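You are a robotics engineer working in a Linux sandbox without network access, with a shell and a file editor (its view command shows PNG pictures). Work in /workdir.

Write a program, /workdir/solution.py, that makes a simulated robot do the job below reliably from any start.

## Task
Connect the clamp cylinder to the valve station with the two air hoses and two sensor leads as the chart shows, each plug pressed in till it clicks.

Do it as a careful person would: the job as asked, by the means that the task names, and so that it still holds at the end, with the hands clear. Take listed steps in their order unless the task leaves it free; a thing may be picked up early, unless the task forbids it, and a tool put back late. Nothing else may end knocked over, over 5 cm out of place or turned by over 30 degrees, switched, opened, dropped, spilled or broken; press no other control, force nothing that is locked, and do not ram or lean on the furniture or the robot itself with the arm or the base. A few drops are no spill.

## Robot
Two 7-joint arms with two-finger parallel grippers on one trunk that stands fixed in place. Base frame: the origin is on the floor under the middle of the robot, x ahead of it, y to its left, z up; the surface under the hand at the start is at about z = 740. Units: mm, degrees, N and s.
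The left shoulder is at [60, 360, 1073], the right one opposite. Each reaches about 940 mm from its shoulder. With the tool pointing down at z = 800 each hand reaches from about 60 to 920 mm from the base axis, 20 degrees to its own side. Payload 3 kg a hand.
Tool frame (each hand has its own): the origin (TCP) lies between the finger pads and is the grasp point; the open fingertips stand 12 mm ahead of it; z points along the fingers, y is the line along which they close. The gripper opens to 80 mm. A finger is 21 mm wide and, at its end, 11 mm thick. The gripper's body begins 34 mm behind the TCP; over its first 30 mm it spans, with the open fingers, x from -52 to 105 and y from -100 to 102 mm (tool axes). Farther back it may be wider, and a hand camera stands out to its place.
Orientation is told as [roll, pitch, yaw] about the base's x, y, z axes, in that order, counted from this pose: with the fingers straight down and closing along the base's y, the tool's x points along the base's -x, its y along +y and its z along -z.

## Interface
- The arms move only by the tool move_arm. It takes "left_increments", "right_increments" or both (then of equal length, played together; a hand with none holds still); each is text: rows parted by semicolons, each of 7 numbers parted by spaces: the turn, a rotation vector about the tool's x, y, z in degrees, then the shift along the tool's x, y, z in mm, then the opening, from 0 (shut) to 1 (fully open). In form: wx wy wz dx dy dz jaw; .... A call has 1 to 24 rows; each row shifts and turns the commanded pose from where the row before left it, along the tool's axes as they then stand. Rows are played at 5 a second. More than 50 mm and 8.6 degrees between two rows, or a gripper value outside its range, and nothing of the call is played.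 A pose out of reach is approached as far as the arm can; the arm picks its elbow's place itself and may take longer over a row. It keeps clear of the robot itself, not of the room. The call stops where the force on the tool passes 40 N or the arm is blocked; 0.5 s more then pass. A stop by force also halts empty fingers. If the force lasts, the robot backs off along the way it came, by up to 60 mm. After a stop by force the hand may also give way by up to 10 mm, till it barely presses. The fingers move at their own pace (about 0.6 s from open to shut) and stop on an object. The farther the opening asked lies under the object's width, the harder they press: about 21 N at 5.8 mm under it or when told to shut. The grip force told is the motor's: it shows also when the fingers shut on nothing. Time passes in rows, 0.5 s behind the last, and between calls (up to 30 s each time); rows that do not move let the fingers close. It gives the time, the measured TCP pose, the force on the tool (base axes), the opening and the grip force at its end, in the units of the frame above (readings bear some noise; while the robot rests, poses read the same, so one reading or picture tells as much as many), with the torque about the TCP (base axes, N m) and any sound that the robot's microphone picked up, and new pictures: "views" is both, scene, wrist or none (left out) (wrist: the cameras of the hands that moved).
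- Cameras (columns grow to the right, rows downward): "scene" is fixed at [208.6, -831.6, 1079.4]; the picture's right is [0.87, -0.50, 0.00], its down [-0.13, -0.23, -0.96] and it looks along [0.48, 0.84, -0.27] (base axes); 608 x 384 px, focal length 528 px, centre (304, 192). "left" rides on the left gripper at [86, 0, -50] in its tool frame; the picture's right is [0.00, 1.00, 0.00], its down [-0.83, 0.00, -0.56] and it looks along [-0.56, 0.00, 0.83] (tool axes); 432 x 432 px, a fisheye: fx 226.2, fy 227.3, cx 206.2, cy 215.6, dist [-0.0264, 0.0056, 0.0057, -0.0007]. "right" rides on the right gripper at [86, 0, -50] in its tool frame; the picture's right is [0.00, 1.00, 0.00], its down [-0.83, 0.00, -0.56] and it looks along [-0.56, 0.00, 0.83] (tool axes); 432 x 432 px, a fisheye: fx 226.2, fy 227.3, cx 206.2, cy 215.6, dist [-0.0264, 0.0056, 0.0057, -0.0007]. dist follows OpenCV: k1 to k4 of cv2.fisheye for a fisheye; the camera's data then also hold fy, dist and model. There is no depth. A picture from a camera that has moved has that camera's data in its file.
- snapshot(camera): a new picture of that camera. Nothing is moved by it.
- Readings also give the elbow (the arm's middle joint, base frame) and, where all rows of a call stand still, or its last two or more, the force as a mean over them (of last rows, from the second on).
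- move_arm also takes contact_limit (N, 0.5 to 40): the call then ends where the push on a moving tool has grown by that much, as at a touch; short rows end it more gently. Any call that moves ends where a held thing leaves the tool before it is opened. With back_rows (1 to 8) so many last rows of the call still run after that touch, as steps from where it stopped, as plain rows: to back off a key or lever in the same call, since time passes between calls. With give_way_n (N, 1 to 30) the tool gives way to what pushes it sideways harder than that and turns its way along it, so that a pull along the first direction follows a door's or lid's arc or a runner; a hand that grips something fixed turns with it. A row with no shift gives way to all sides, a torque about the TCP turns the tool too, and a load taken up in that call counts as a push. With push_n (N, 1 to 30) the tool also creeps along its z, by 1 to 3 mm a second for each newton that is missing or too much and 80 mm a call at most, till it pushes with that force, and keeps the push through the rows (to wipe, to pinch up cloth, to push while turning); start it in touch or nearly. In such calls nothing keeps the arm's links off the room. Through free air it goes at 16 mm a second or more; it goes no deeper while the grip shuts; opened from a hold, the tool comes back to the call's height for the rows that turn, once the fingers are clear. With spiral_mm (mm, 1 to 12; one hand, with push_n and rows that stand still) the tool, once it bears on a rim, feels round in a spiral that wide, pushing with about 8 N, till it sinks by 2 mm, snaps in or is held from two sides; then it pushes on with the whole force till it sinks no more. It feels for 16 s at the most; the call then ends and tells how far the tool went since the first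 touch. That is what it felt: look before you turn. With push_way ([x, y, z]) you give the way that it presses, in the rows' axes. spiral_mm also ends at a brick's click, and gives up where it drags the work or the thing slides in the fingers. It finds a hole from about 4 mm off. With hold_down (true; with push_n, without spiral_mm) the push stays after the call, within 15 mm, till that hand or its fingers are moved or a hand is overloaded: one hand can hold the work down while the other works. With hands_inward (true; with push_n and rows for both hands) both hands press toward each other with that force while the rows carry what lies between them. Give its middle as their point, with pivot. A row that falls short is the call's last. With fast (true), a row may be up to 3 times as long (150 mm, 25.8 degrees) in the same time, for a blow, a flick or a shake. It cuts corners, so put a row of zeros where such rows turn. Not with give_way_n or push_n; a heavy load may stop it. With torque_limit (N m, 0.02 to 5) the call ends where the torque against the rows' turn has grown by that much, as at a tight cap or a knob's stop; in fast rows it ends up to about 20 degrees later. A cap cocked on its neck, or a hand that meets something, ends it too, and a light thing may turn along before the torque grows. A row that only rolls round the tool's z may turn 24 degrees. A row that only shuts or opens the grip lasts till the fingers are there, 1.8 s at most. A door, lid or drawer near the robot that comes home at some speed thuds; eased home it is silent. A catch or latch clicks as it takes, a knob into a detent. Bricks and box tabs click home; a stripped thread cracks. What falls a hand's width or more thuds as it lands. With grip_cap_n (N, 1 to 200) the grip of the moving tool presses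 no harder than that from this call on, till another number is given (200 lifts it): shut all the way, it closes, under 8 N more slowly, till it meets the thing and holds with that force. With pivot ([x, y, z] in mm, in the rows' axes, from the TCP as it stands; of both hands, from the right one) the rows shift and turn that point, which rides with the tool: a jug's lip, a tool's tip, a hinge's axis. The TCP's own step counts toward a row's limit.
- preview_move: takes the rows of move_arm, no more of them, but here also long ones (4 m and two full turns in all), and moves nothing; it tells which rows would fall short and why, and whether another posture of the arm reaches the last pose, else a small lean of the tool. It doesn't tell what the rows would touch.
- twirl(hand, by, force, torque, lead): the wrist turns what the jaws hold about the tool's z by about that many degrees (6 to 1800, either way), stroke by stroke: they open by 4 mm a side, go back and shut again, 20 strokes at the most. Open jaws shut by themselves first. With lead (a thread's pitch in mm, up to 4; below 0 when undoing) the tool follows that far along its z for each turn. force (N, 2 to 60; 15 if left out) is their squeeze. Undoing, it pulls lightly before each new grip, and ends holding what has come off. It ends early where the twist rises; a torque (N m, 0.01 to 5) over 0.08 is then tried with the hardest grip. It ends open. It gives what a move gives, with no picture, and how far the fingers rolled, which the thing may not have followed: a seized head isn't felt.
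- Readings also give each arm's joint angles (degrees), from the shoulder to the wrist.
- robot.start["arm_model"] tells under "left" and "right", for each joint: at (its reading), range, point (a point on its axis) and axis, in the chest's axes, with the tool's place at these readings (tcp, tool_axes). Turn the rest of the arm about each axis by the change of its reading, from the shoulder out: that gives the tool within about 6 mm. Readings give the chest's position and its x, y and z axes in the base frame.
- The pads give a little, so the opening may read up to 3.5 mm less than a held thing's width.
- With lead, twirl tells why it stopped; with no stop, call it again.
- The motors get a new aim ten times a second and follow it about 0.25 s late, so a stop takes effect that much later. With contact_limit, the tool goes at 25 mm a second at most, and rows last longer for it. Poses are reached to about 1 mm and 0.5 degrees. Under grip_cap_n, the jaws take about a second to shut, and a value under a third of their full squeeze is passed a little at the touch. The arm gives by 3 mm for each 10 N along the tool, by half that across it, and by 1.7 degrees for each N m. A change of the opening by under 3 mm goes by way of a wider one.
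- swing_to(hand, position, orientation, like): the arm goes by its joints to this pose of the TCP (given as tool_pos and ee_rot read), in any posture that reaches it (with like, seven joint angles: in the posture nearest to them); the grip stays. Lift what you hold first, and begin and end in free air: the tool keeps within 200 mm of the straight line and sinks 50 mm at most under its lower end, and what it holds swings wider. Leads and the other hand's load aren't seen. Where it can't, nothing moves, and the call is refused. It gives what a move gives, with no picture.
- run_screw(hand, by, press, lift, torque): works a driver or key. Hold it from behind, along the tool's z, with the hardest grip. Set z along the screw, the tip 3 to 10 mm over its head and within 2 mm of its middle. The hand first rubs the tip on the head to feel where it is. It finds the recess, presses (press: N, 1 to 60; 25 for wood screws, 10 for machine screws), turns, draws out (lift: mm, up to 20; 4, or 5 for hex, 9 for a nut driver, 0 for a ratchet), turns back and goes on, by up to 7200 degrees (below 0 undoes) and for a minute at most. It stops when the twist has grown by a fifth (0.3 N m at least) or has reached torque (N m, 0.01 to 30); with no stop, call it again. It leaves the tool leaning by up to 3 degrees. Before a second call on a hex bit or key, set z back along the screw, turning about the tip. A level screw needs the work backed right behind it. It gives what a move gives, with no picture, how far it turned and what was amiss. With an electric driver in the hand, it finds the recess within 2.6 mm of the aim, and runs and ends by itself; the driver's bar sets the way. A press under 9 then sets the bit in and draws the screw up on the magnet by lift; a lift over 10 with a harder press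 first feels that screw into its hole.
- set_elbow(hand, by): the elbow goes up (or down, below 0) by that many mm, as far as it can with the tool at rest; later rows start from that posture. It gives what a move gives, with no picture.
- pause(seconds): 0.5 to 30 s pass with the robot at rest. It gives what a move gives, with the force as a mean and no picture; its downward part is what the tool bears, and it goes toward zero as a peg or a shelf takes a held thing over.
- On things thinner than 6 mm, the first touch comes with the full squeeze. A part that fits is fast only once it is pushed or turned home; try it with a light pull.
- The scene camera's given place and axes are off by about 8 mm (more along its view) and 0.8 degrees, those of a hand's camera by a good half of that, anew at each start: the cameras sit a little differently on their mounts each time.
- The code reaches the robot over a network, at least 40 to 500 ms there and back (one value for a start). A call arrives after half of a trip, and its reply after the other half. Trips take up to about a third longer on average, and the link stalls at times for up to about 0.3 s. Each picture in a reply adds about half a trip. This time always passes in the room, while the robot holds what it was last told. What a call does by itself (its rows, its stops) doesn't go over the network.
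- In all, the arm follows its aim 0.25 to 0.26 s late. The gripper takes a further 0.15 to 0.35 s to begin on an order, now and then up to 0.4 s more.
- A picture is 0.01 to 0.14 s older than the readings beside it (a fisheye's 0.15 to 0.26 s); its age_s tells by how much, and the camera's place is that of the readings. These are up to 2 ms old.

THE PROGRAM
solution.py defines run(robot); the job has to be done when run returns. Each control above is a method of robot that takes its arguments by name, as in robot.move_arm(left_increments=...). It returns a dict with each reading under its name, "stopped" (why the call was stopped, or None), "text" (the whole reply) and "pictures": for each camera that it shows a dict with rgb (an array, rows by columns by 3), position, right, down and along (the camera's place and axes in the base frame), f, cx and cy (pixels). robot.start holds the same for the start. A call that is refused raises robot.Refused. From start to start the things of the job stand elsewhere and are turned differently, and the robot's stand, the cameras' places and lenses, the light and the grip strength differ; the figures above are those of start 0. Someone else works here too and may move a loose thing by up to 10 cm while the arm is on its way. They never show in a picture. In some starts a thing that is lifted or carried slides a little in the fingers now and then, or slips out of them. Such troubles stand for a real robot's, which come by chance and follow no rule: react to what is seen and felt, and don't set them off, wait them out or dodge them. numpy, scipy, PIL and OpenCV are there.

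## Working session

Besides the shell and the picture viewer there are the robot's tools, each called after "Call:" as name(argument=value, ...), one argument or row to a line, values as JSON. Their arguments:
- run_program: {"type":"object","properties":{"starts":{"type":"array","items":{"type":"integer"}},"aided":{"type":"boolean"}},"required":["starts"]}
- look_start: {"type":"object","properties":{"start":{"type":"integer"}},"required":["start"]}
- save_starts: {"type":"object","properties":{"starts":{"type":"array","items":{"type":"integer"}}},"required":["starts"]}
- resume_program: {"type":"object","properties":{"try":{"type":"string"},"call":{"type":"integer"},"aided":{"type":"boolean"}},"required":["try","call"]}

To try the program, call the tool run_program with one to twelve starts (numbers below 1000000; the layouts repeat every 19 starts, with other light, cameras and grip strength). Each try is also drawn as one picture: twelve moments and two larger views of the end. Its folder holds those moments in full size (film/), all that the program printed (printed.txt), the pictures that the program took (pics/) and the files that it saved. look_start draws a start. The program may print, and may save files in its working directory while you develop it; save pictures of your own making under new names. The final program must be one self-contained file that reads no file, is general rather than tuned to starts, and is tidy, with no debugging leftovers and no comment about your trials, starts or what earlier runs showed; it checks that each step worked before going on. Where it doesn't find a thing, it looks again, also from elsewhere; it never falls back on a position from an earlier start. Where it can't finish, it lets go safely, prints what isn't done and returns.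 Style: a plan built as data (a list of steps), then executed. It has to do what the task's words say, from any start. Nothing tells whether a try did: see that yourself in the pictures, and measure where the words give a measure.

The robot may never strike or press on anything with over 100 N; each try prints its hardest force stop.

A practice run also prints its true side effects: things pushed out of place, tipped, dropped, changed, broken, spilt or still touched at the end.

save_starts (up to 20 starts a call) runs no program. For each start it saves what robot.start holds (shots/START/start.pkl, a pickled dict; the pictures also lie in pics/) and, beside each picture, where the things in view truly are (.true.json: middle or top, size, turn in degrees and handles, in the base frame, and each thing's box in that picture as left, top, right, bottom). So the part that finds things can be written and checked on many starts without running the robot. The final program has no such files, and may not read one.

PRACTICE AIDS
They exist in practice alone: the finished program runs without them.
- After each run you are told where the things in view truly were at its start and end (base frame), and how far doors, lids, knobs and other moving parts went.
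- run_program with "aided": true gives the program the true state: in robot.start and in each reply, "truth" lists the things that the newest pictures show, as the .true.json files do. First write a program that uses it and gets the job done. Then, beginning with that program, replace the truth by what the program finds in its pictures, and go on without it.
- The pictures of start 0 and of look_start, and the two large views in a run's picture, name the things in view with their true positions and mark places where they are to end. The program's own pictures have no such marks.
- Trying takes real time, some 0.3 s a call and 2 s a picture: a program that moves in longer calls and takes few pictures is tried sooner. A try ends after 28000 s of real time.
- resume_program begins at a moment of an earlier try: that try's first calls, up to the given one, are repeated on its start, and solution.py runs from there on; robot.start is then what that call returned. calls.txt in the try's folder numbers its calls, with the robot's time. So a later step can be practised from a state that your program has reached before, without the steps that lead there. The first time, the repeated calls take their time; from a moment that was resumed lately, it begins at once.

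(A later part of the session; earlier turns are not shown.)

```bash
cd /workdir; cat src/d_device.py src/e_table.py src/f_chart.py
```

```text
# ---------------------------------------------------------------- valve station and cylinder

SOCKET_HEIGHT = 50.0
PITCH = 50.0
SOCKETS = {"left": ("A", "B", "X1", "X2"), "right": ("P1", "S1", "S2", "P2")}
AIR = ("A", "B", "P1", "P2")


class Device:
    """The valve station or the cylinder: a row of four upright sockets."""

    def __init__(self, names, centre, yaw=0.0):
        self.names, self.centre, self.yaw = names, np.array(centre, float), yaw

    def socket(self, name):
        return self.centre + heading(self.yaw + 90) * PITCH * (1.5 - self.names.index(name))

    def axes(self):
        return turn(UP, self.yaw)

    def boxes(self, margin=0.0, seated=()):
        """What stands above the base plate, about the middle of the row."""
        boxes = [((-20, -90, -SOCKET_HEIGHT), (20, 90, -12)), ((-10, -85, -12), (10, 85, 0))]
        if self.names == SOCKETS["left"]:
            boxes.append(((20, 12, -SOCKET_HEIGHT), (43, 88, -3)))
        else:
            boxes.append(((-14, -143, -SOCKET_HEIGHT + 6), (14, -90, -14)))
        for name in set(seated) & set(self.names):
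            y = PITCH * (1.5 - self.names.index(name))
            boxes.append(((-7, y - 7, 0), (7, y + 7, 38)))
        return [(np.array(low) - margin, np.array(high) + margin) for low, high in boxes]

    def arches(self, margin, seated):
        """The wall that the connected lines form above the row, out to the farthest seated plug."""
        ys = [PITCH * (1.5 - k) for k, name in enumerate(self.names) if name in seated]
        if not ys:
            return []
        ys.append(-150 if self.names == SOCKETS["left"] else 150)
        return [(np.array([-8, min(ys) - 7, 0]) - margin, np.array([8, max(ys) + 7, 165]) + margin)]

    def on_plate(self, points, margin=0.0):
        q = (points - self.centre) @ self.axes()
        return (abs(q[..., 0] + 1.5) < 43 + margin) & (abs(q[..., 1]) < 105 + margin)


def find_device(views, names):
    """A device's rough place, from the two teal rings of its air sockets, or None."""
    grid = Grid((730, -50, TABLE + SOCKET_HEIGHT), (220, 520), 1.5)
    points, teal = grid.points(), np.zeros(grid.shape, np.float32)
    for view in views:
        rgb = view.sample(points) + np.float32(2)
        ratio = rgb / mat_colour(rgb, view.shows(points))
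        miss = np.linalg.norm(np.diff(np.log(ratio), axis=-1) - (0.39, 0.27), axis=-1)
        teal = np.maximum(teal, ramp(miss, 0.2, 0.1) * (ratio[..., 1] > 0.4))
    teal = cv2.GaussianBlur(teal.astype(np.float32), (0, 0), 3.5)
    best, found = 0.15, None
    for yaw in sorted(range(-12, 13, 3), key=abs):
        offsets = [Device(names, np.zeros(3), yaw).socket(name)[:2] / grid.step for name in names if name in AIR]
        score = np.minimum(*(np.roll(teal, -offset.round().astype(int), (0, 1)) for offset in offsets))
        if score.max() > 1.1 * best:
            best, found = score.max(), Device(names, grid.point(np.unravel_index(score.argmax(), score.shape)), yaw)
    return found


def find_hole(view, guess, air, reach):
    """The pixel of a socket's hole within `reach` mm of `guess`, or None."""
    grid = Grid(guess, (reach + 8, reach + 8), 0.25)
    patch = view.sample(grid.points()).astype(np.float32)
    r = np.hypot(*(np.indices((57, 57)) - 28)) * grid.step
    if air:
        image, model = patch[..., 2] - patch[..., 0], 1.0 * (r > 3.6)
    else:
        image, model = patch.mean(-1), 1.0 * (r > 4.0) + 0.8 * (abs(r - 4.6) < 0.5)
    model = cv2.GaussianBlur(model.astype(np.float32), (0, 0), 2.5)
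    score = cv2.matchTemplate(image, model, cv2.TM_CCOEFF_NORMED, mask=(r < 7).astype(np.float32))
    score = np.nan_to_num(score, posinf=0.0, neginf=0.0)
    i, j = np.unravel_index(score.argmax(), score.shape)
    if score[i, j] < 0.8 or not (0 < i < score.shape[0] - 1 and 0 < j < score.shape[1] - 1):
        return None
    cell = [k + 28 + 0.5 * (a - c) / (a - 2 * b + c - 1e-9)
            for k, (a, b, c) in ((i, score[i - 1:i + 2, j]), (j, score[i, j - 1:j + 2]))]
    return view.pixel(grid.point(cell))


def calibrate(pictures, device):
    """The device's place and the camera's mount error, fitted to close pictures of the sockets, or None."""
    spread = np.array([0.009] * 3 + [7.0] * 3 + [30.0, 30.0, 1.0, 5.0])
    prior = np.array([0.0] * 6 + [*device.centre, device.yaw])
    x = prior

    def errors(x, seen):
        views = [View(p, x[:6]) for p in pictures]
        model = Device(device.names, x[6:9], x[9])
        return np.array([views[i].pixel(model.socket(name)) - pixel for i, name, pixel in seen]).reshape(-1, 2)

    for reach in (14, 4):
        model, seen = Device(device.names, x[6:9], x[9]), []
        for i, picture in enumerate(pictures):
            view = View(picture, x[:6])
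            for name in device.names:
                if unit(view.centre - model.socket(name))[2] > 0.55:
                    pixel = find_hole(view, model.socket(name), name in AIR, reach)
                    if pixel is not None:
                        seen.append((i, name, pixel))
        fit = least_squares(lambda x: np.concatenate([errors(x, seen).ravel() / 0.3, (x - prior) / spread]),
                            x, x_scale=spread, loss="soft_l1")
        x = fit.x
    misses = np.linalg.norm(errors(x, seen), axis=1)
    doubt = np.sqrt(np.diag(np.linalg.inv(fit.jac.T @ fit.jac)))
    good = (misses < 1.0).sum() >= 7 and np.median(misses) < 0.7 and doubt[6:8].max() < 0.6
    return (Device(device.names, x[6:9], x[9]), x[:6]) if good else None


# ---------------------------------------------------------------- lines on the table

RADIUS = 7.0
# Each colour divided by the mat's colour, channel by channel.
TINTS = {"red": (1.3, 0.27, 0.31), "blue": (0.27, 0.48, 1.17), "yellow": (1.46, 1.0, 0.28)}
VIVID = {"red": (0.22, 0.65), "blue": (0.15, 0.45), "yellow": (0.17, 0.5)}
COLOURS = (*TINTS, "black")


def blur(image, sigma):
    """Gaussian blur, done on a coarser raster where it is wide."""
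    k = max(1, int(sigma / 3))
    if k == 1:
        return cv2.GaussianBlur(image, (0, 0), sigma)
    small = cv2.resize(image, (image.shape[1] // k, image.shape[0] // k), interpolation=cv2.INTER_AREA)
    return cv2.resize(cv2.GaussianBlur(small, (0, 0), sigma / k), image.shape[1::-1])


def disc(radius):
    return cv2.getStructuringElement(cv2.MORPH_ELLIPSE, (2 * int(radius) + 1,) * 2)


def ramp(x, low, high):
    return np.clip((x - low) / (high - low), 0.0, 1.0)


def largest_hull(mask):
    """The convex hull of the largest patch of a mask."""
    count, labels, stats, _ = cv2.connectedComponentsWithStats(mask)
    hull = np.zeros(mask.shape, np.uint8)
    if count > 1:
        largest = labels == 1 + stats[1:, cv2.CC_STAT_AREA].argmax()
        cv2.fillConvexPoly(hull, cv2.convexHull(cv2.findNonZero(largest.astype(np.uint8))), 1)
    return hull > 0


def greenness(rgb):
    return 2 * rgb[..., 1] / (rgb[..., 0] + rgb[..., 2])


def mat_colour(rgb, seen):
    """The colour of the pale green mat, the greenest of the pale things in view."""
    pale = rgb[seen & (rgb.min(-1) > np.maximum(25, 0.6 * rgb.max(-1)))]
    if len(pale) < 100:
        raise Trouble("the table is not in view")
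    green = greenness(pale)
    return np.median(pale[abs(green - np.percentile(green, 80)) < 0.04], axis=0)


def colour_layers(ratio):
    """How much each spot looks like each line's colour, from 0 to 1."""
    light = ratio.mean(-1)
    chroma = (ratio - light[..., None]) / (light[..., None] + 0.15)
    strength = np.linalg.norm(chroma, axis=-1) + 1e-6
    ways = {name: unit(np.array(tint) - np.mean(tint)).astype(np.float32) for name, tint in TINTS.items()}
    match = {name: chroma @ way / strength for name, way in ways.items()}
    best = np.max(list(match.values()), axis=0)
    layers = {name: ramp(strength, *VIVID[name]) * ramp(m, 0.75, 0.9) * ramp(m - best, -0.04, 0.0)
              for name, m in match.items()}
    layers["black"] = ramp(ratio.max(-1), 0.78, 0.45) * ramp(strength, 0.42, 0.27)
    return layers


@dataclass(eq=False)
class Plug:
    """A plug that lies on the table, its pin toward `yaw`."""

    colour: str
    centre: np.ndarray
    yaw: float
    score: float = 0.0


def against_mat(view, grid, seen, plate):
    """The picture on the grid, divided by the colour of the mat nearby, and where that mat is bare."""
    rgb = view.sample(grid.points()).astype(np.float32) + 2
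    mat = mat_colour(rgb, seen)
    ratio = rgb / mat
    light = ratio.mean(-1)
    bare = seen & ~plate & (np.linalg.norm(ratio / light[..., None] - 1, axis=-1) < 0.085) & (light > 0.33)
    bare &= greenness(blur(ratio, 2.0 / grid.step)) > 0.96
    for _ in range(2):
        weight = bare.astype(np.float32)
        total, count = 1e-5 * mat, 1e-5
        for share, width in ((1.0, 9.0), (0.03, 40.0)):
            total = total + share * blur(rgb * weight[..., None], width / grid.step)
            count = count + share * blur(weight, width / grid.step)[..., None]
        ratio = rgb / (total / count)
        bare &= abs(ratio.mean(-1) - 1) < 0.2
    return ratio, bare


class Top:
    """Pictures laid out on the table: where each colour, and anything but bare mat, is seen."""

    def __init__(self, views, grid, bench):
        self.grid = grid
        points = grid.points()
        plate = bench.on_plate(points, 1.0)
        nearest = np.full(grid.shape, np.inf)
        ratio, bare = np.ones((*grid.shape, 3), np.float32), np.zeros(grid.shape, bool)
        for view in views:
            seen = view.shows(points)
            for device in bench.devices.values():
                seen &= ~view.blocked(points, device.centre, device.axes(), device.boxes(2.5, bench.seated))
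            far = np.linalg.norm(points - view.centre, axis=-1)
            better = seen & (far < nearest)
            own_ratio, own_bare = against_mat(view, grid, seen, plate)
            ratio[better], bare[better], nearest[better] = own_ratio[better], own_bare[better], far[better]
        self.seen = self.outline(bare) & np.isfinite(nearest)
        layers = colour_layers(ratio)
        gloss = disc(2.5 / grid.step)
        layers["black"] = cv2.morphologyEx(layers["black"], cv2.MORPH_CLOSE, gloss) * (1 - sum(layers[c] for c in TINTS))
        self.layers = {name: (np.maximum(layer, 0) * self.seen).astype(np.float32) for name, layer in layers.items()}
        light = ratio.mean(-1)
        foreign = (np.linalg.norm(ratio / light[..., None] - 1, axis=-1) > 0.2) | ((light > 1.15) & (greenness(ratio) < 0.95))
        self.clutter = (((sum(self.layers.values()) > 0.45) | (foreign & ~plate)) & self.seen).astype(np.float32)
        self.ratio = ratio  #dev

    def outline(self, bare):
        """The table top: the hull of the largest stretch of mat, lines across it bridged."""
        def square(size):
            return np.ones((int(size / self.grid.step),) * 2, np.uint8)

        solid = cv2.morphologyEx(bare.astype(np.uint8), cv2.MORPH_OPEN, square(6))
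        return largest_hull(cv2.morphologyEx(solid, cv2.MORPH_CLOSE, square(36), borderValue=0))

    def read(self, image, points):
        cells = self.grid.cell(points).astype(np.float32)
        flat = cells.reshape(-1, cells.shape[-2], 2) if cells.ndim > 1 else cells.reshape(1, 1, 2)
        values = cv2.remap(image.astype(np.float32, copy=False), flat[..., 1], flat[..., 0], cv2.INTER_LINEAR)
        return values.reshape(cells.shape[:-1])

    def plug_score(self, colour, centres, yaws):
        """How well plugs at these places, pins toward `yaws`, fit the picture."""
        a = np.radians(yaws)
        along = np.stack([np.cos(a), np.sin(a), 0 * a], -1)[:, None]
        across = np.stack([-np.sin(a), np.cos(a), 0 * a], -1)[:, None]

        def mean(us, vs):
            u, v = (k.reshape(1, -1, 1) for k in np.meshgrid(us, vs))
            return self.read(self.layers[colour], centres[:, None] + u * along + v * across).mean(1)

        body = mean(np.linspace(-12.5, 12.5, 11), np.linspace(-6, 6, 7))
        flanks = mean(np.linspace(-12, 12, 7), (-10, -8, 8, 10))
        front = mean((14.5, 16.5, 19, 23, 27), np.linspace(-6, 6, 5))
        shoulders = mean((-14.5, -16.5, -19), (-6.5, -5.5, 5.5, 6.5))
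        line = np.max([mean(np.linspace(-22, -34, 5), (v - 1, v, v + 1)) for v in (-3, 0, 3)], axis=0)
        return body - 0.5 * flanks - 0.6 * front - 0.3 * shoulders + 0.25 * np.minimum(line, 0.6)

    def plugs(self, colour, least=0.55):
        """The plugs of one colour that lie in view, best first."""
        step = self.grid.step
        blobs = cv2.GaussianBlur(self.layers[colour], (0, 0), 4.5 / step) * (blur(self.layers[colour], 16 / step) < 0.45)
        size = 2 * int(6 / step) + 1
        peaks = np.argwhere((blobs == cv2.dilate(blobs, np.ones((size, size), np.uint8))) & (blobs > 0.42))
        found = []
        for cell in sorted(peaks, key=lambda c: -blobs[tuple(c)])[:25]:
            centre, yaw = self.grid.point(cell), 0.0
            for shift, swing, turns in ((3.0, 10.0, 18), (1.0, 4.0, 3), (0.35, 1.5, 3)):
                moves = np.mgrid[-3:4, -3:4, -turns:turns + 1].reshape(3, -1).T
                centres = centre + np.pad(moves[:, :2] * shift, ((0, 0), (0, 1)))
                scores = self.plug_score(colour, centres, yaw + moves[:, 2] * swing)
                k = scores.argmax()
                centre, yaw = centres[k], wrap(yaw + moves[k, 2] * swing)
                if scores[k] < least - 0.2:
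                    break
            if scores[k] >= least:
                found.append(Plug(colour, centre, yaw, float(scores[k])))
        return distinct(found)

    def follow(self, plug):
        """Points along the plug's line, every 5 mm from its boot on, carried across short gaps."""
        point, yaw = plug.centre - heading(plug.yaw) * 20, plug.yaw + 180
        swings, path, lost = np.arange(-24.0, 25.0, 3.0), [point], 0
        while len(path) < 130 and lost < 16:
            ways = np.array([heading(yaw + s) for s in swings])[:, None]
            ahead = point + ways * np.array([5.0, 10.0, 15.0, 20.0])[:, None]
            values = np.mean([self.read(self.layers[plug.colour], ahead + v * np.cross(UP, ways)) for v in (-1.2, 0, 1.2)], axis=0)
            k = (values.mean(1) - 0.0003 * swings ** 2).argmax()
            point, yaw = ahead[k, 0], yaw + 0.7 * swings[k]
            lost = 0 if values[k, 0] > 0.3 else lost + 1
            path.append(point)
        return np.array(path[:len(path) - lost])

    def line_offset(self, colour, point, yaw):
        """How far to the side of a point a line really runs."""
        v = np.arange(-14.0, 14.1, 0.5)
        strip = point + v[:, None, None] * heading(yaw + 90) + np.arange(-6.0, 6.1)[:, None] * heading(yaw)
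        profile = np.convolve(self.read(self.layers[colour], strip).mean(1), np.hanning(13) / 6, "same")
        if profile.max() < 0.4:
            raise Trouble(f"the {colour} line is no longer where it was")
        return v[profile.argmax()] * heading(yaw + 90)

    def breadth(self, colour, path):
        """How many millimetres wide a line shows at each point of a path along it."""
        across = np.array([np.cross(UP, unit(way)) for way in np.gradient(path, axis=0)])
        strips = path[:, None] + across[:, None] * np.arange(-7.0, 7.1, 0.5)[:, None]
        return self.read(self.layers[colour], strips).sum(1) * 0.5

    def unbroken(self, colour, path, spot):
        """The share of a line's breadth that shows where it is most covered near a spot."""
        near = path[np.linalg.norm(path - spot, axis=1) < 55]
        near = np.concatenate([np.linspace(a, b, 5, endpoint=False) for a, b in zip(near, near[1:])])
        breadth = self.breadth(colour, near)
        return float(breadth[np.linalg.norm(near - spot, axis=1) < 20].min() / (np.percentile(breadth, 60) + 0.1))

    def area(self, image, point, yaw, inner, outer, length):
        """Square millimetres of `image` on two strips, right and left of a point on a line."""
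        v = np.arange(inner, outer + 0.1, 1.0)
        u, v = (k[..., None] for k in np.meshgrid(np.arange(-length, length + 0.1, 1.0), np.concatenate([v, -v])))
        return float(self.read(image, point + u * heading(yaw) + v * heading(yaw + 90)).sum())

    def crowding(self, colour, point, yaw, radius, opening):
        """Square millimetres of other things that the fingers would land on or pinch, taking hold there."""
        crowding = self.area(self.clutter, point, yaw, radius + 3.5, opening / 2 + 12, 10)
        return crowding + sum(self.area(self.layers[c], point, yaw, 0.5, radius + 3, 10) for c in TINTS if c != colour)

    def clutter_without(self, plug):
        """Where there would be no room, with this plug and its line taken away."""
        clutter = self.clutter.copy()
        for points, width in ((self.follow(plug), 12), (plug.centre + np.outer((-15, 20), heading(plug.yaw)), 20)):
            cells = self.grid.cell(points)[:, ::-1].round().astype(np.int32)
            cv2.polylines(clutter, [cells], False, 0.0, round(width / self.grid.step))
        return np.maximum(clutter, ~self.seen)


def stands_in(view, device, name, colour):
    """Whether a plug of this colour shows upright over a socket."""
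    floor = Grid(at_height(device.centre - 130 * AHEAD, TABLE), (70, 200), 3.0).points()
    mat = mat_colour(view.sample(floor) + np.float32(2), view.shows(floor))
    up, across = (k[..., None] for k in np.mgrid[11:24:1.0, -5:5.1:1.0])
    rgb = view.sample(device.socket(name) + up * UP + across * heading(device.yaw + 90)) + np.float32(2)
    log('stands', name, 100 * float(colour_layers(rgb / mat)[colour].mean()))  #dev
    return colour_layers(rgb / mat)[colour].mean() > 0.3


def distinct(plugs):
    kept = []
    for plug in sorted(plugs, key=lambda p: -p.score):
        if all(distance(plug.centre, other.centre) > 22 for other in kept):
            kept.append(plug)
    return kept


def crossings(first, second):
    """The spots where one path passes from one side of the other to its other side."""
    p, q = first[:-1, None, :2], second[None, :-1, :2]
    d, e = np.diff(first, axis=0)[:, None, :2], np.diff(second, axis=0)[None, :, :2]

    def cross(a, b):
        return a[..., 0] * b[..., 1] - a[..., 1] * b[..., 0]

    s, t = (cross(q - p, way) / (cross(d, e) + 1e-9) for way in (e, d))
    return [first[i] + s[i, j] * (first[i + 1] - first[i]) for i, j in np.argwhere((abs(s - 0.5) <= 0.5) & (abs(t - 0.5) <= 0.5))]


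# ---------------------------------------------------------------- chart

# How much of the paper's red, green and blue each ink takes away.
INKS = {"red": (0.35, 0.75, 0.75), "blue": (0.8, 0.65, 0.3), "yellow": (0.2, 0.25, 0.7), "black": (0.75, 0.75, 0.75)}


def read_wiring(view, middle):
    """{colour: {hand: socket}} from the chart that leans back behind `middle`, or None.

    Just under the terminals, a line across the chart meets the eight wires in the order of the sockets.
    """
    slope = turn(LEFT, 30) @ UP
    down, across = (k[..., None] for k in np.mgrid[-260:260:1.0, -400:400:1.0])
    rgb = view.sample(at_height(middle + 170 * AHEAD, TABLE + 130) - down * slope - across * LEFT) + np.float32(2)
    paper = cv2.morphologyEx(cv2.blur(rgb, (3, 3)), cv2.MORPH_CLOSE, np.ones((1, 17), np.uint8))
    ink = 1 - rgb / paper
    inked = (ink.max(-1) > 0.25) & (paper.min(-1) > 0.6 * np.percentile(rgb.min(-1), 92))
    upright = cv2.morphologyEx(inked.astype(np.uint8), cv2.MORPH_OPEN, np.ones((9, 3), np.uint8))
    colours = (cv2.blur(ink, (9, 5)) @ np.array([unit(INKS[c]) for c in COLOURS]).T).argmax(-1)
    columns, votes = np.arange(rgb.shape[1]), []
    for tilt, row in itertools.product(np.linspace(-0.15, 0.15, 7), range(60, rgb.shape[0] - 60)):
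        rows = np.round(row + tilt * (columns - columns.mean())).astype(int)
        edges = np.flatnonzero(np.diff(upright[rows, columns], prepend=0, append=0))
        met = tuple(COLOURS[colours[rows[k], k]] for k in (edges[::2] + edges[1::2]) // 2)
        if sorted(met[:4]) == sorted(met[4:]) == sorted(COLOURS):
            votes.append(met)
    met = max(set(votes), key=votes.count, default=None)
    if votes.count(met) < max(8, 0.8 * len(votes)):
        return None
    wiring = {c: {"left": SOCKETS["left"][met[:4].index(c)], "right": SOCKETS["right"][met[4:].index(c)]} for c in COLOURS}
    return wiring if all((ends["left"] in AIR) == (ends["right"] in AIR) for ends in wiring.values()) else None
```

```bash
cd /workdir; cat src/g_room.py dev/tail.py
```

```text
# ---------------------------------------------------------------- where a hand can work

TILT = 45.0
PLUG_JAW, LINE_JAW = 21.0, 14.0
FINGERTIP = 12.0
SLACK = 200.0
CROWDED = 22.0
GRIP_BACK = 5.5  # behind the middle of a plug, so that the fingertips stay clear of the socket


def box_faces(low, high):
    """Points on the faces of a box."""
    points = np.stack(np.meshgrid(*(np.linspace(a, b, math.ceil((b - a) / 12) + 1) for a, b in zip(low, high))), -1)
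    return points[((points == low) | (points == high)).any(-1)]


PALM = np.concatenate([box_faces((-30, -100, -100), (30, 102, -34)), box_faces((-52, -21, -87), (-29, 21, -45)),
                       box_faces((70, -20, -70), (105, 20, -38)), box_faces((-50, -50, -250), (50, 50, -100))])
FINGER = np.concatenate([box_faces((-10.5, 0, -10), (10.5, 11, FINGERTIP)), box_faces((-10.5, 4, -34), (10.5, 24, -10))])


def in_reach(hand, pose):
    """Whether the arm is long enough for a pose, and its last joint turns far enough."""
    fingers = pose.axes[:, 2]
    arm = pose.at - 207 * fingers - np.array([60.0, 360 * SIDE[hand], 1073.0])
    stretch = math.hypot(np.linalg.norm(np.cross(arm, fingers)) - 88, arm @ fingers)
    wrist = SIDE[hand] * (unwound(hand, pose).yaw - angle_of(arm))
    return 230 < stretch < 695 and -195 < wrist < 105


class Bench:
    """The two devices, each under the name of the hand that serves it, and the plugs seated in them."""

    def __init__(self):
        self.devices, self.seated = {}, {}

    @property
    def middle(self):
        return np.mean([device.centre for device in self.devices.values()], axis=0)

    @property
    def row(self):
        return min(device.centre[0] for device in self.devices.values())

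    def on_plate(self, points, margin=0.0):
        return np.any([device.on_plate(points, margin) for device in self.devices.values()], axis=0)

    def has_room(self, pose, opening, margin, spare_lines=True):
        """Whether a hand keeps clear of the devices, the seated plugs, their lines and the chart behind."""
        finger = FINGER + opening / 2 * LEFT
        points = pose.at + np.concatenate([PALM, finger, finger * (1, -1, 1)]) @ pose.axes.T
        for device in self.devices.values():
            q = (points - device.centre) @ device.axes()
            q = q[q[:, 0] > -25 - margin]
            boxes = device.boxes(margin, self.seated) + [((70 - margin, -190, -99), (300, 190, 300))]
            for low, high in boxes + spare_lines * device.arches(margin, self.seated):
                if ((q > low) & (q < high)).all(-1).any():
                    return False
        return True


def pick_pose(plug):
    """The hand leans back over the line, so that it can later hold the plug upright from the front."""
    return Pose(at_height(plug.centre - GRIP_BACK * heading(plug.yaw), TABLE + 16), plug.yaw - 180, -TILT)


def pick_crowding(top, plug):
    return top.crowding(plug.colour, at_height(pick_pose(plug).at, plug.centre[2]), plug.yaw, RADIUS, PLUG_JAW)


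def hover_pose(pose):
    return pose.moved(66 * UP + (40 * heading(pose.yaw) if pose.lean else 0))


def can_pick(bench, hand, plug, margin=7.0):
    poses = pick_pose(plug), hover_pose(pick_pose(plug))
    return (abs(wrap(plug.yaw - 90 * SIDE[hand])) < 115 and not bench.on_plate(plug.centre, 30)
            and all(in_reach(hand, pose) and bench.has_room(pose, PLUG_JAW, margin) for pose in poses))


@dataclass
class Hold:
    """A grip from above on a plug, or on its line `back` mm behind it."""

    hand: str
    pose: Pose
    back: float
    cost: float

    @property
    def opening(self):
        return LINE_JAW if self.back else PLUG_JAW


def holds_from_above(bench, top, plug, missed):
    """The ways to take hold of a plug or its line in order to shift it, best first."""
    path, holds = top.follow(plug), []
    spots = [(0, plug.centre, plug.yaw + 180)] if plug.score else []
    spots += [(20 + 5 * i, path[i], angle_of(path[i + 2] - path[i - 2])) for i in range(4, min(len(path) - 2, 50), 2)]
    for back, point, along in spots:
        opening, radius, rolls = (LINE_JAW, 2.5, (0, 4)) if back else (PLUG_JAW, RADIUS, (0, 5, 9, 13))
        if back and (bench.on_plate(point, 22) or top.read(top.layers[plug.colour], point) < 0.3):
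            continue
        cost = back + 60 * bool(back) + 4 * top.crowding(plug.colour, point, along, radius, opening)
        cost += 120 * sum(distance(point, spot) < 15 for spot in missed)
        for hand, yaw in itertools.product(SIDE, (along, along + 180)):
            for roll in sorted({*rolls, *(-r for r in rolls)}, key=abs):
                depth = max(FINGERTIP + (opening / 2 + 11) * math.sin(math.radians(abs(roll))), 0 if back else 14.5) - RADIUS
                pose = Pose(point, yaw, 0.0, roll)
                pose = pose.moved(-depth * pose.axes[:, 2])
                if in_reach(hand, pose) and bench.has_room(pose, opening, 2.5, spare_lines=False):
                    awkward = abs(roll) + 15 * (yaw != along) + 0.2 * max(0.0, SIDE[hand] * (bench.middle[1] + 70 - point[1]))
                    holds.append(Hold(hand, pose, back, cost + awkward + 40 * (not bench.has_room(pose, opening, 0.0))))
                    break
    return sorted(holds, key=lambda hold: hold.cost)


def carried(pose, plug, goal):
    """Where a hand that holds a plug has to go for the plug to arrive at `goal`."""
    swing = wrap(goal.yaw - plug.yaw)
    return Pose(pose.at + goal.centre - plug.centre + (turn(UP, swing) - np.eye(3)) @ (pose.at - plug.centre), pose.yaw + swing)


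def better_place(bench, top, hand, plug, hold, far_end, length, balked, tow):
    """A free spot where `hand` can pick a plug up; `far_end` is the line's other plug, or the socket that holds it.

    To `tow`, the spot is so far off that the other plug is drawn along.
    """
    if isinstance(far_end, Plug):
        pivot, taut = far_end.centre, length + 43
        apart = distance(pivot, plug.centre)
        near, far = (max(taut, apart) + 70, np.inf) if tow else (max(340, apart - 60), taut + 60)
    else:
        pivot, taut = at_height(far_end, plug.centre[2]), np.inf
        near, far = length - 190, length - 60
    clutter, bearing, goals = top.clutter_without(plug), angle_of(plug.centre - pivot), []
    for centre in Grid(plug.centre, (300, 300), 10.0).points().reshape(-1, 3):
        reach, way = distance(centre, pivot), angle_of(centre - pivot)
        if (near <= reach <= far and centre[0] < bench.row - 30 and abs(wrap(way - 90 * SIDE[hand])) < 80
                and all(distance(centre, spot) > 40 for spot in balked)):
            cost = distance(centre, plug.centre) + abs(reach - distance(plug.centre, pivot)) + 2 * tow * centre[0]
            yaw = way + np.clip(0.4 * wrap(way - bearing) + 0.5 * wrap(plug.yaw - bearing), -20, 20)
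            goals.append((cost, max(0.0, reach - taut), Plug(plug.colour, centre, yaw)))
    best, least = None, np.inf
    for cost, drag, goal in sorted(goals, key=lambda entry: entry[0]):
        if cost > least:
            break
        cost += top.area(clutter, goal.centre, goal.yaw, 0.5, 27, 24) + 0.15 * top.area(clutter, goal.centre, goal.yaw, 28, 42, 24)
        if drag and cost < least:
            dragged = replace(far_end, centre=far_end.centre - drag * heading(far_end.yaw))
            cost += 80 * (can_pick(bench, OTHER[hand], far_end) and not can_pick(bench, OTHER[hand], dragged, 10))
        pose = carried(hold.pose, plug, goal)
        if (cost < least and all(can_pick(bench, hand, replace(goal, yaw=goal.yaw + off), 16) for off in (-10, 10))
                and in_reach(hold.hand, pose) and bench.has_room(pose, 30, 5)):
            best, least = goal, cost
    return best


def log(*a):
    with open('log.txt', 'a') as f:
        print(*[np.round(x, 1).tolist() if isinstance(x, (np.ndarray, float)) else x for x in a], file=f)
_n = [0]
def dump(top, name, plugs=()):
    raw = (np.clip(top.ratio[:, :, ::-1] * 150, 0, 255) * (0.4 + 0.6 * top.seen[..., None])).astype(np.uint8).copy()
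    for p in plugs:
        a = heading(p.yaw); b = heading(p.yaw + 90)
        q = np.array([p.centre + u * a + v * b for u, v in ((15.5, 9), (27, 0), (15.5, -9), (-15.5, -9), (-15.5, 9))])
        cv2.polylines(raw, [np.round(top.grid.cell(q)[:, ::-1] * 16).astype(np.int32)], True, (255, 0, 255), 1, cv2.LINE_AA, 4)
    _n[0] += 1
    cv2.imwrite('top_%02d_%s.png' % (_n[0], name), raw[::-1, ::-1])
def spy(job, hand, tag):
    job.arms.look(hand)
    r = job.arms.robot.snapshot(camera=hand) if 'truth' in job.arms.robot.start else {}
    pose = job.arms.pose(hand); g = job.grips[hand]
    T = r.get('truth') or []
    T = T['things'] if isinstance(T, dict) else T
    T = sorted((t for t in T if 'plug' in t['name']), key=lambda t: distance(t['centre'], pose.at))
    if T: log('spy', hand, tag, 'true', pose.axes.T @ (np.array(T[0]['centre']) - pose.at), 'tilt', T[0].get('tilt'), 'model', g.offset, 'w', job.arms.width(hand))
```

```bash
cd /workdir; cat src/h_job.py
```

```text
# ---------------------------------------------------------------- the job

PIN = 12.0
HALF_BODY = 13.5
PLUG_WIDTHS = (11.5, 15.5)
CARRY_HEIGHT = TABLE + 150
LOOKOUTS = ((0, 0, 0), (-70, 110, -40), (50, -70, -50), (30, 150, -90))


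@dataclass
class Grip:
    """What a hand holds: where to put it down, and the plug's middle in the tool's axes."""

    colour: str
    rest: Pose
    offset: np.ndarray = None

    @classmethod
    def on(cls, plug, pose):
        return cls(plug.colour, pose, pose.axes.T @ (plug.centre - pose.at) * (1, 0, 1))


class Job:
    def __init__(self, robot):
        self.arms, self.bench = Arms(robot), Bench()
        self.wiring, self.order, self.grips = {}, [], {}
        self.balked, self.missed = [], []  # spots where a pick, or a hold from above, has failed

    # ---- getting about

    def lookout(self, hand, k=0):
        """A place high in front of the devices from which a hand's camera sees its half of the table."""
        x, y = (self.bench.row - 200, self.bench.middle[1] + 70) if len(self.bench.devices) == 2 else (560, -20)
        dx, dy, dz = LOOKOUTS[k % len(LOOKOUTS)]
        return Pose(np.array([max(x, 500) + dx, y + SIDE[hand] * (240 + dy), TABLE + 290 + dz]), 0.0, -6.0)

    def in_front(self, pose):
        """The same pose at carrying height or above, and well in front of the devices."""
        spare = self.bench.row - 130 - pose.at[0] if self.order else 0.0
        return pose.raised(CARRY_HEIGHT).moved(min(0.0, spare) * AHEAD)

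    def way_to(self, hand, goal):
        """Up, across and down again, clear of what lies on the table and of the connected lines."""
        start = self.arms.pose(hand)
        way = [start.raised(TABLE + 80), self.in_front(start), self.in_front(goal).raised(TABLE + 170)]
        return way + [replace(way[-1], at=at_height(way[-1].at, goal.at[2])), goal]

    def make_way(self, hand, goal):
        """Take an empty hand up and far enough aside for the other one to work at `goal`."""
        now, aside = self.arms.pose(hand), self.lookout(hand)
        aside.at[1] = SIDE[hand] * max(SIDE[hand] * aside.at[1], SIDE[hand] * goal.at[1] + 420)
        if hand not in self.grips and (SIDE[hand] * (now.at[1] - aside.at[1]) < -30 or now.at[2] < TABLE + 190):
            self.arms.go({hand: self.way_to(hand, aside)})

    def travel(self, hand, goal, opening=80.0):
        """Take an empty hand somewhere."""
        self.make_way(OTHER[hand], goal)
        self.arms.opening[hand] = opening
        self.arms.go({hand: self.way_to(hand, goal)})

    def withdraw(self, k=0):
        """Both hands to their lookouts."""
        self.arms.opening = dict.fromkeys(SIDE, 80.0)
        self.arms.go({hand: self.way_to(hand, self.lookout(hand, k)) for hand in SIDE})

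    def retreat(self, hand):
        """Take an empty hand out of the work and up to a lookout, with its arm unwound."""
        pose = self.arms.pose(hand)
        clear = self.in_front(pose).raised(TABLE + 180)
        if pose.lean > 20:
            way = [pose.moved(25 * (UP - AHEAD)), pose.moved(60 * UP - 90 * AHEAD), clear.moved(50 * SIDE[hand] * LEFT)]
        else:
            way = [pose.raised(TABLE + 80), clear]
        with suppress(Trouble):
            self.arms.go({hand: way}, step=20)
        for k in (0, 1, 3):
            with suppress(Trouble):
                return self.arms.swing(hand, self.lookout(hand, k))
            log('SWING FAILED', hand, k, self.arms.pose(hand))  #dev
        self.arms.go({hand: self.way_to(hand, self.lookout(hand))})

    # ---- looking

    def find_devices(self, attempt):
        self.withdraw(attempt)
        views = self.arms.look(*SIDE)
        found = {hand: find_device(views, names) for hand, names in SOCKETS.items()}
        if None in found.values():
            raise Trouble("the valve station and the cylinder are not both in view")
        self.bench.devices = found

    def measure_sockets(self, hand, attempt):
        """Close views from four sides tell both the sockets' places and how the camera sits on the hand."""
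        device = self.bench.devices[hand]
        if attempt:
            self.withdraw(attempt)
            device = find_device(self.arms.look(*SIDE), SOCKETS[hand]) or device
        bearing = angle_of(device.centre - (60, 360 * SIDE[hand], 0))
        pictures = []
        for lean, twist, offset in ((10, -75, (15, 0, 75)), (10, 75, (15, 0, 75)), (5, 0, (25, 0, 95)), (25, 0, (20, 0, 110))):
            axes = Pose(device.centre, bearing, lean).axes @ turn(UP, (twist + bearing) * (1 - 0.15 * attempt))
            roll, pitch, yaw = Rotation.from_matrix(axes * [-1, 1, -1]).as_euler("xyz", degrees=True)
            pose = Pose(device.centre + offset, yaw, -pitch, roll)
            while not in_reach(hand, pose) and pose.at[0] > device.centre[0] - 60:
                pose = pose.moved(-10 * AHEAD)
            if pictures:
                self.arms.go({hand: [pose]})
            else:
                self.travel(hand, pose)
            pictures.append(self.arms.look(hand)[0].picture)
        fit = calibrate(pictures, device)
        if fit is None:
            raise Trouble("the sockets do not show clearly")
        self.bench.devices[hand], self.arms.fix[hand] = fit
        log(hand, fit[0].centre, fit[0].yaw, fit[1][3:])  #dev

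    def read_chart(self, attempt):
        hand = "right" if attempt % 2 == 0 else "left"
        lens = at_height(self.bench.middle + (-90, (0, 0, 80, -80)[attempt % 4], 0), TABLE + 300)
        pose = Pose(lens, 0.0, 34.0)
        self.travel(hand, pose.moved(-pose.axes @ LENS))
        self.wiring = read_wiring(self.arms.look(hand)[0], self.bench.middle) or {}
        if not self.wiring:
            raise Trouble("the chart cannot be read")

    def survey(self, k=0):
        self.withdraw(k)
        near, far = 290.0, self.bench.row + 110
        grid = Grid(((near + far) / 2, self.bench.middle[1] + 60, TABLE + RADIUS), ((far - near) / 2, 560), 1.0)
        return Top(self.arms.look(*SIDE), grid, self.bench)

    def close_look(self, hand, point):
        return Top(self.arms.look(hand), Grid(at_height(point, TABLE + RADIUS), (80, 80), 0.5), self.bench)

    def sort_lines(self, attempt):
        """Lines on top come first; then hoses before leads, a line in another's way, and the shorter one."""
        top = self.survey(attempt)
        plugs = {colour: top.plugs(colour)[:2] for colour in COLOURS}
        paths = {colour: max(map(top.follow, plugs[colour]), key=len, default=()) for colour in COLOURS}
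        dump(top, 'sort', sum(plugs.values(), []))  #dev
        traced = [colour for colour in COLOURS if len(paths[colour]) >= 40]
        if len(traced) < len(COLOURS) and attempt < 2:
            raise Trouble("not all four lines are in view")
        hinders = dict.fromkeys(itertools.product(COLOURS, COLOURS), 0)
        for a, b in itertools.permutations(traced, 2):
            hinders[a, b] += any(top.area(top.layers[a], plug.centre, plug.yaw, 9, 23, 10) > CROWDED for plug in plugs[b])
            for spot in crossings(paths[a][:-8], paths[b][:-8]):
                hinders[a, b] += 10 * (top.unbroken(a, paths[a], spot) > top.unbroken(b, paths[b], spot))
                log('crossing', a, b, spot, top.unbroken(a, paths[a], spot) * 10, top.unbroken(b, paths[b], spot) * 10)  #dev
        self.order, waiting = [], sorted(COLOURS, key=self.span)
        while waiting:
            first = min(waiting, key=lambda c: sum(hinders[other, c] for other in waiting) - 3 * (self.wiring[c]["left"] in AIR))
            self.order.append(first)
            waiting.remove(first)

    # ---- one line

    def socket(self, colour, hand):
        return self.bench.devices[hand].socket(self.wiring[colour][hand])

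    def span(self, colour):
        return distance(self.socket(colour, "left"), self.socket(colour, "right"))

    def open_ends(self, colour):
        return [hand for hand in SIDE if self.wiring[colour][hand] not in self.bench.seated]

    def find_plugs(self, colour, first):
        """The loose plugs of a line, each under the hand that is to plug it in.

        For a plug that stays hidden, the last spot at which its line shows stands in, with a score of 0.
        """
        hands = self.open_ends(colour)
        for k in range(first, first + len(LOOKOUTS) + 1):
            top = self.survey(k)
            plugs = sorted(top.plugs(colour), key=lambda plug: -plug.score - min(len(top.follow(plug)), 30) / 100)[:len(hands)]
            log('plugs', colour, [(p.centre[:2].round(), round(p.yaw), round(p.score, 2)) for p in plugs]); dump(top, colour, plugs)  #dev
            if len(plugs) == len(hands):
                break
        if first and len(hands) == 2 and len(plugs) == 1 and len(path := top.follow(plugs[0])) > 30:
            plugs.append(Plug(colour, path[-1], angle_of(path[-1] - path[-5])))
        if len(plugs) < len(hands):
            raise OutOfReach(f"a {colour} plug is not to be seen")
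        return top, dict(zip(hands, sorted(plugs, key=lambda plug: -plug.centre[1])))

    def lies_well(self, hand, plug, top):
        log('lies', hand, pick_crowding(top, plug), can_pick(self.bench, hand, plug))  #dev
        return (plug.score and can_pick(self.bench, hand, plug) and pick_crowding(top, plug) < CROWDED
                and all(distance(plug.centre, spot) > 15 for spot in self.balked))

    def lay_ready(self, colour, first):
        """Shift a line's loose plugs till each can be picked up by its hand; returns them."""
        for _ in range(7):
            top, plugs = self.find_plugs(colour, first)
            awkward = [hand for hand, plug in plugs.items() if not self.lies_well(hand, plug, top)]
            if len(plugs) == 2 and plugs["left"].centre[1] - plugs["right"].centre[1] < 300:
                awkward.append(min(SIDE, key=lambda hand: SIDE[hand] * (plugs[hand].centre[1] - self.bench.middle[1])))
            if not awkward:
                return plugs
            self.shift(max(awkward, key=lambda hand: plugs[hand].centre[0]), plugs, top)
        raise OutOfReach(f"the {colour} plugs cannot be laid ready")

    def connect(self, place, attempt):
        """Take both ends of a line to their sockets. A lost end is drawn back by the other one."""
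        colour = self.order[place]
        ends = self.open_ends(colour)
        if not ends:
            return
        if attempt == 0:
            self.balked, self.missed = [], []
        try:
            plugs = self.lay_ready(colour, attempt // 2)
        except OutOfReach:
            self.check_sockets(0)
            if len(ends) == 1 and self.open_ends(colour) == ends:
                self.unplug(OTHER[ends[0]], colour)
            raise
        for hand, plug in plugs.items():
            self.pick(hand, plug)
        for hand in plugs:
            self.present(hand)
            self.insert(hand)

    def seen_again(self, hand, plug):
        """The plug as the hand's camera sees it from close by; it must not have been moved meanwhile."""
        top = self.close_look(hand, plug.centre)
        near = min(top.plugs(plug.colour), key=lambda other: distance(other.centre, plug.centre), default=None)
        log('close', hand, near and (near.centre, round(near.yaw), round(near.score, 2)))  #dev
        if near is None or distance(near.centre, plug.centre) > 35 or abs(wrap(near.yaw - plug.yaw)) > 35:
            raise Trouble(f"the {plug.colour} plug is no longer where it was")
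        return top, near

    def grasp(self, hand, pose, press, widths):
        """Come down onto a pose by feel, `press` mm further if nothing stops the hand, and shut the fingers."""
        if not (self.arms.feel(hand, pose.moved(45 * UP), 5.0, 8.0) or self.arms.feel(hand, pose.moved(10 * UP), 5.0, 8.0)):
            self.arms.feel(hand, pose.moved(-press * UP), 2.0)
        short = self.arms.pose(hand).at[2] - pose.at[2]
        width = self.arms.jaw(hand, 0.0) if short < 4.5 else 0.0
        log('grasp', hand, short, width)  #dev
        if not widths[0] < width < widths[1]:
            raise Trouble(f"the {hand} hand did not get hold")

    def plan_shift(self, owner, plugs, top):
        """A plug, a hold on it and a goal for it: the one that lies badly, or else the other one to tow it."""
        for hand in sorted(plugs, key=lambda hand: hand != owner):
            plug = plugs[hand]
            far_end = plugs.get(OTHER[hand], self.socket(plug.colour, OTHER[hand]))
            length = self.span(plug.colour) + SLACK
            for hold in holds_from_above(self.bench, top, plug, self.missed)[:6]:
                goal = better_place(self.bench, top, hand, plug, hold, far_end, length, self.balked, hand != owner)
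                if goal is not None:
                    return plug, hold, goal
        raise OutOfReach(f"there is no way to shift the {plugs[owner].colour} plug")

    def shift(self, owner, plugs, top):
        """Move a plug that lies badly to a spot where its hand can pick it up."""
        self.balked.append(plugs[owner].centre)
        plug, hold, goal = self.plan_shift(owner, plugs, top)
        log('shift', hold.hand, plug is plugs[owner], hold.back, hold.pose.roll, round(hold.cost), plug.centre, round(plug.yaw), '->', goal.centre, round(goal.yaw))  #dev
        hand, pose = hold.hand, hold.pose
        spot = at_height(pose.at, TABLE + RADIUS)
        self.missed.append(spot)
        self.travel(hand, hover_pose(pose), hold.opening)
        if hold.back:
            pose = pose.moved(self.close_look(hand, spot).line_offset(plug.colour, spot, pose.yaw))
            self.grasp(hand, pose, 4.0, (1.0, 8.0))
        else:
            near = self.seen_again(hand, plug)[1]
            pose, plug = replace(carried(pose, plug, near), roll=pose.roll), near
            self.grasp(hand, pose, 0.0, (10.0, 20.0))
        self.missed.pop()
        self.grips[hand] = Grip(plug.colour, carried(pose, plug, goal))
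        rest = self.grips[hand].rest
        self.arms.go({hand: [pose.moved(35 * UP), rest.moved(35 * UP), rest.moved(12 * UP)]}, step=16, spin=5)
        self.put_down(hand)

    def put_down(self, hand):
        """Lower what the hand holds till it touches the table, and let go."""
        self.arms.feel(hand, self.grips[hand].rest.moved(-3 * UP), 3.0)
        self.let_go(hand, self.arms.width(hand) + 10)

    def let_go(self, hand, opening):
        self.arms.jaw(hand, opening)
        self.grips.pop(hand, None)
        self.retreat(hand)

    def pick(self, hand, plug):
        """Take a plug off the table and hold it up, out of the other hand's way."""
        self.balked.append(plug.centre)
        self.travel(hand, hover_pose(pick_pose(plug)), PLUG_JAW)
        top, plug = self.seen_again(hand, plug)
        if pick_crowding(top, plug) > 3 * CROWDED or not can_pick(self.bench, hand, plug, 2.0):
            raise Trouble(f"the {plug.colour} plug does not lie free")
        self.grasp(hand, pick_pose(plug), 6.0, PLUG_WIDTHS)
        self.balked.pop()
        pose = self.arms.pose(hand)
        self.grips[hand] = Grip.on(plug, pose)
        spy(self, hand, 'picked')  #dev
        lifted = Pose(pose.at + 75 * UP + 25 * heading(pose.yaw), pose.yaw)
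        self.arms.go({hand: [pose.moved(20 * UP), lifted]}, step=14, spin=6)
        self.check_hold(hand)

    def check_hold(self, hand):
        if self.arms.width(hand) < 10:
            raise Trouble(f"the plug has slipped from the {hand} hand")

    def seat_pose(self, hand, grip):
        """Where a hand is when the plug in its grip sits in its socket."""
        pose = Pose(self.socket(grip.colour, hand) + HALF_BODY * UP, self.bench.devices[hand].yaw, TILT)
        return pose.moved(-pose.axes @ grip.offset)

    def present(self, hand):
        """Bring a held plug, pin down, in front of its socket; the hand with the line's other end goes along."""
        other = OTHER[hand]
        goals = {hand: self.seat_pose(hand, self.grips[hand]).moved(-70 * AHEAD).raised(CARRY_HEIGHT)}
        self.make_way(other, goals[hand])
        if other in self.grips:
            apart = max(260.0, self.span(self.grips[other].colour))
            beside = np.array([self.bench.row - 130, goals[hand].at[1] + SIDE[other] * apart, CARRY_HEIGHT])
            goals[other] = Pose(beside, SIDE[hand] * 65.0)
        self.arms.go({each: [self.in_front(self.arms.pose(each))] for each in goals}, step=20)
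        self.arms.go({each: [goal] for each, goal in goals.items()}, step=20, spin=6)
        log('ready', hand, np.round(self.arms.state[hand + '_joint angles']))  #dev
        for each in goals:
            self.check_hold(each)

    def insert(self, hand):
        """Bring the plug in over its socket from the front, press it home and let go."""
        grip = self.grips[hand]
        seat = self.seat_pose(hand, grip)
        over = seat.moved((PIN + 12) * UP)
        for spiral in (4, 8):
            self.arms.go({hand: [over.moved(20 * UP - 60 * AHEAD), over.moved(-25 * AHEAD)]}, step=16)
            spy(self, hand, 'front')  #dev
            self.arms.feel(hand, over, 4.0, 8.0)
            self.check_hold(hand)
            clicks = self.arms.clicks
            self.arms.feel(hand, seat.moved(4 * UP), 1.5)
            log('contact', hand, self.arms.pose(hand).at - seat.at)  #dev
            if self.press(hand, seat, clicks, {"push_n": 14, "spiral_mm": spiral}, {"push_n": 20}, {"push_n": 28}):
                self.bench.seated[self.wiring[grip.colour][hand]] = grip.colour
                return self.let_go(hand, 24.0)
            self.draw_out(hand, seat)
        raise Trouble(f"the {grip.colour} plug does not click into {self.wiring[grip.colour][hand]}")

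    def press(self, hand, seat, clicks, *pushes):
        """Press the held plug down, harder each time, till a new click is heard; tells whether it was."""
        for push in pushes:
            miss = self.arms.pose(hand).at - seat.at
            if self.arms.clicks > clicks or self.arms.width(hand) < 10 or miss[2] < -7 or np.hypot(*miss[:2]) > 7:
                break
            self.arms.play({hand: [STILL] * 10}, push_way=(self.arms.pose(hand).axes.T @ -UP).tolist(), **push)
            log('push', push['push_n'], self.arms.pose(hand).at - seat.at, self.arms.clicks - clicks, self.arms.state[hand + '_force'], self.arms.width(hand), str(self.arms.state['stopped'])[29:80])  #dev
        return self.arms.clicks > clicks

    def draw_out(self, hand, seat):
        """Lift the held plug straight off its socket and take it to the front."""
        self.check_hold(hand)
        self.arms.go({hand: [self.arms.pose(hand).raised(seat.at[2] + PIN + 8)]}, step=2.5)
        self.arms.go({hand: [seat.moved(45 * UP - 50 * AHEAD)]}, step=12)

    def take_standing(self, hand, colour):
        """Take hold of a plug that stands in its socket; it may later be laid down far out on the hand's side."""
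        spot = np.array([max(self.bench.row - 320, 430), self.bench.middle[1] + 40 + SIDE[hand] * 420, TABLE + RADIUS])
        plug = Plug(colour, spot, SIDE[hand] * 110)
        grip = Grip.on(plug, pick_pose(plug))
        seat = self.seat_pose(hand, grip)
        self.travel(hand, seat.moved(60 * UP - 90 * AHEAD), 26.0)
        self.arms.go({hand: [seat.moved(25 * (UP - AHEAD))]}, step=16)
        self.arms.feel(hand, seat.moved(1.5 * UP), 2.0)
        if not PLUG_WIDTHS[0] < self.arms.jaw(hand, 0.0) < PLUG_WIDTHS[1]:
            raise Trouble(f"the {hand} hand did not get hold")
        log('standing', hand, colour, self.arms.pose(hand).at - seat.at, self.arms.width(hand))  #dev
        return grip, seat

    def unplug(self, hand, colour):
        grip, seat = self.take_standing(hand, colour)
        self.grips[hand] = grip
        del self.bench.seated[self.wiring[colour][hand]]
        self.draw_out(hand, seat)
        self.lay_down()

    def press_again(self, hand, colour):
        """Press home a plug that stands in its socket but may not have latched."""
        seat = self.take_standing(hand, colour)[1]
        self.press(hand, seat, self.arms.clicks, {"push_n": 14}, {"push_n": 22})
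        self.bench.seated[self.wiring[colour][hand]] = colour
        self.let_go(hand, 24.0)

    def check_sockets(self, attempt):
        """Look at all sockets from the front, a second time where a plug is missed, and note what stands in them."""
        for hand, device in self.bench.devices.items():
            missing = set(COLOURS)
            for dx, dy, dz in ((-170, 0, 170), (-150, 40, 130)):
                if missing:
                    self.travel(hand, Pose(device.centre + (dx, SIDE[hand] * (dy + 15 * attempt), dz), 0.0, 8.0))
                    view, = self.arms.look(hand)
                    missing = {c for c in missing if not stands_in(view, device, self.wiring[c][hand], c)}
            for colour in COLOURS:
                if colour in missing:
                    self.bench.seated.pop(self.wiring[colour][hand], None)
                elif self.arms.popped or hand in self.open_ends(colour):
                    self.press_again(hand, colour)
        self.arms.popped = False

    # ---- putting things right

    def resting_pose(self, hand):
        """Where a held plug can go back on the table: where it was taken, or within reach of its seated end."""
        grip = self.grips[hand]
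        if grip.offset is None or OTHER[hand] in self.open_ends(grip.colour):
            return grip.rest
        reach = self.span(grip.colour) + SLACK - 110
        yaw = SIDE[hand] * (90 + math.degrees(math.asin(190 / reach)))
        return pick_pose(Plug(grip.colour, self.socket(grip.colour, OTHER[hand]) + reach * heading(yaw), yaw))

    def lay_down(self):
        """Take the empty hands out of the way, and what the others hold back to the table."""
        self.arms.call("pause", seconds=1.0)
        self.grips = {hand: grip for hand, grip in self.grips.items() if self.arms.width(hand) > 1}
        for hand in SIDE:
            if hand not in self.grips:
                self.let_go(hand, self.arms.opening[hand] or max(self.arms.width(hand) + 8, LINE_JAW))
        for hand, grip in self.grips.items():
            grip.rest = self.resting_pose(hand)
        if self.grips:
            self.arms.go({hand: [self.in_front(self.arms.pose(hand))] for hand in self.grips}, step=20)
            self.arms.go({hand: [replace(grip.rest, lean=0.0).moved(70 * UP + 20 * heading(grip.rest.yaw))]
                          for hand, grip in self.grips.items()}, step=20, spin=6)
        for hand, grip in list(self.grips.items()):
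            self.arms.go({hand: [grip.rest.moved(20 * UP)]}, step=14, spin=6)
            self.put_down(hand)

    def recover(self):
        """Leave both hands empty and clear; what cannot be taken back is let down where it is."""
        for _ in range(3):
            with suppress(Trouble):
                return self.lay_down()
            log('LAY DOWN FAILED', self.arms.state['stopped'])  #dev
        for hand, grip in list(self.grips.items()):
            pose = self.arms.pose(hand)
            grip.rest = replace(pose, at=at_height(pose.at, TABLE + 16))
            with suppress(Trouble):
                self.put_down(hand)

    def undone(self):
        if not self.wiring:
            return ["all four lines"]
        return [f"{colour} plug into {self.wiring[colour][hand]}" for colour in COLOURS for hand in self.open_ends(colour)]


# ---------------------------------------------------------------- the plan

@dataclass
class Step:
    title: str
    action: object
    arguments: tuple = ()
    attempts: int = 4
    vital: bool = False


def make_plan(job):
    """Whatever the first round over the lines has left open, the second one takes up again."""
    preparation = [
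        Step("find the valve station and the cylinder", job.find_devices, vital=True),
        Step("measure the valve station's sockets", job.measure_sockets, ("left",), vital=True),
        Step("measure the cylinder's sockets", job.measure_sockets, ("right",), vital=True),
        Step("read the chart", job.read_chart, vital=True),
        Step("see which lines lie on top", job.sort_lines, vital=True),
    ]
    lines = [Step(f"connect line {place + 1}", job.connect, (place,), attempts=6) for place in range(len(COLOURS))]
    check = [Step("check the sockets", job.check_sockets, attempts=2)]
    return preparation + 2 * (lines + check) + [Step("take the hands away", job.withdraw)]


def execute(job, plan):
    """Carry out the steps in turn, each with a few attempts; without a vital one there is no going on."""
    for step in plan:
        for attempt in range(step.attempts):
            try:
                log('=====', step.title, attempt, job.arms.state['time_s'])  #dev
                step.action(*step.arguments, attempt)
                break
            except Exception as trouble:  # whatever went wrong, the hands have to be freed safely
                print(f"{step.title}: {str(trouble).split(';')[0]}")
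                log('TROUBLE', job.arms.state['time_s'], str(trouble) if isinstance(trouble, Trouble) else __import__('traceback').format_exc())  #dev
                job.recover()
        else:
            if step.vital:
                return


def run(robot):
    job = Job(robot)
    execute(job, make_plan(job))
    undone = job.undone()
    print("Not done: " + ", ".join(undone) if undone else "All eight plugs have clicked in.")
```

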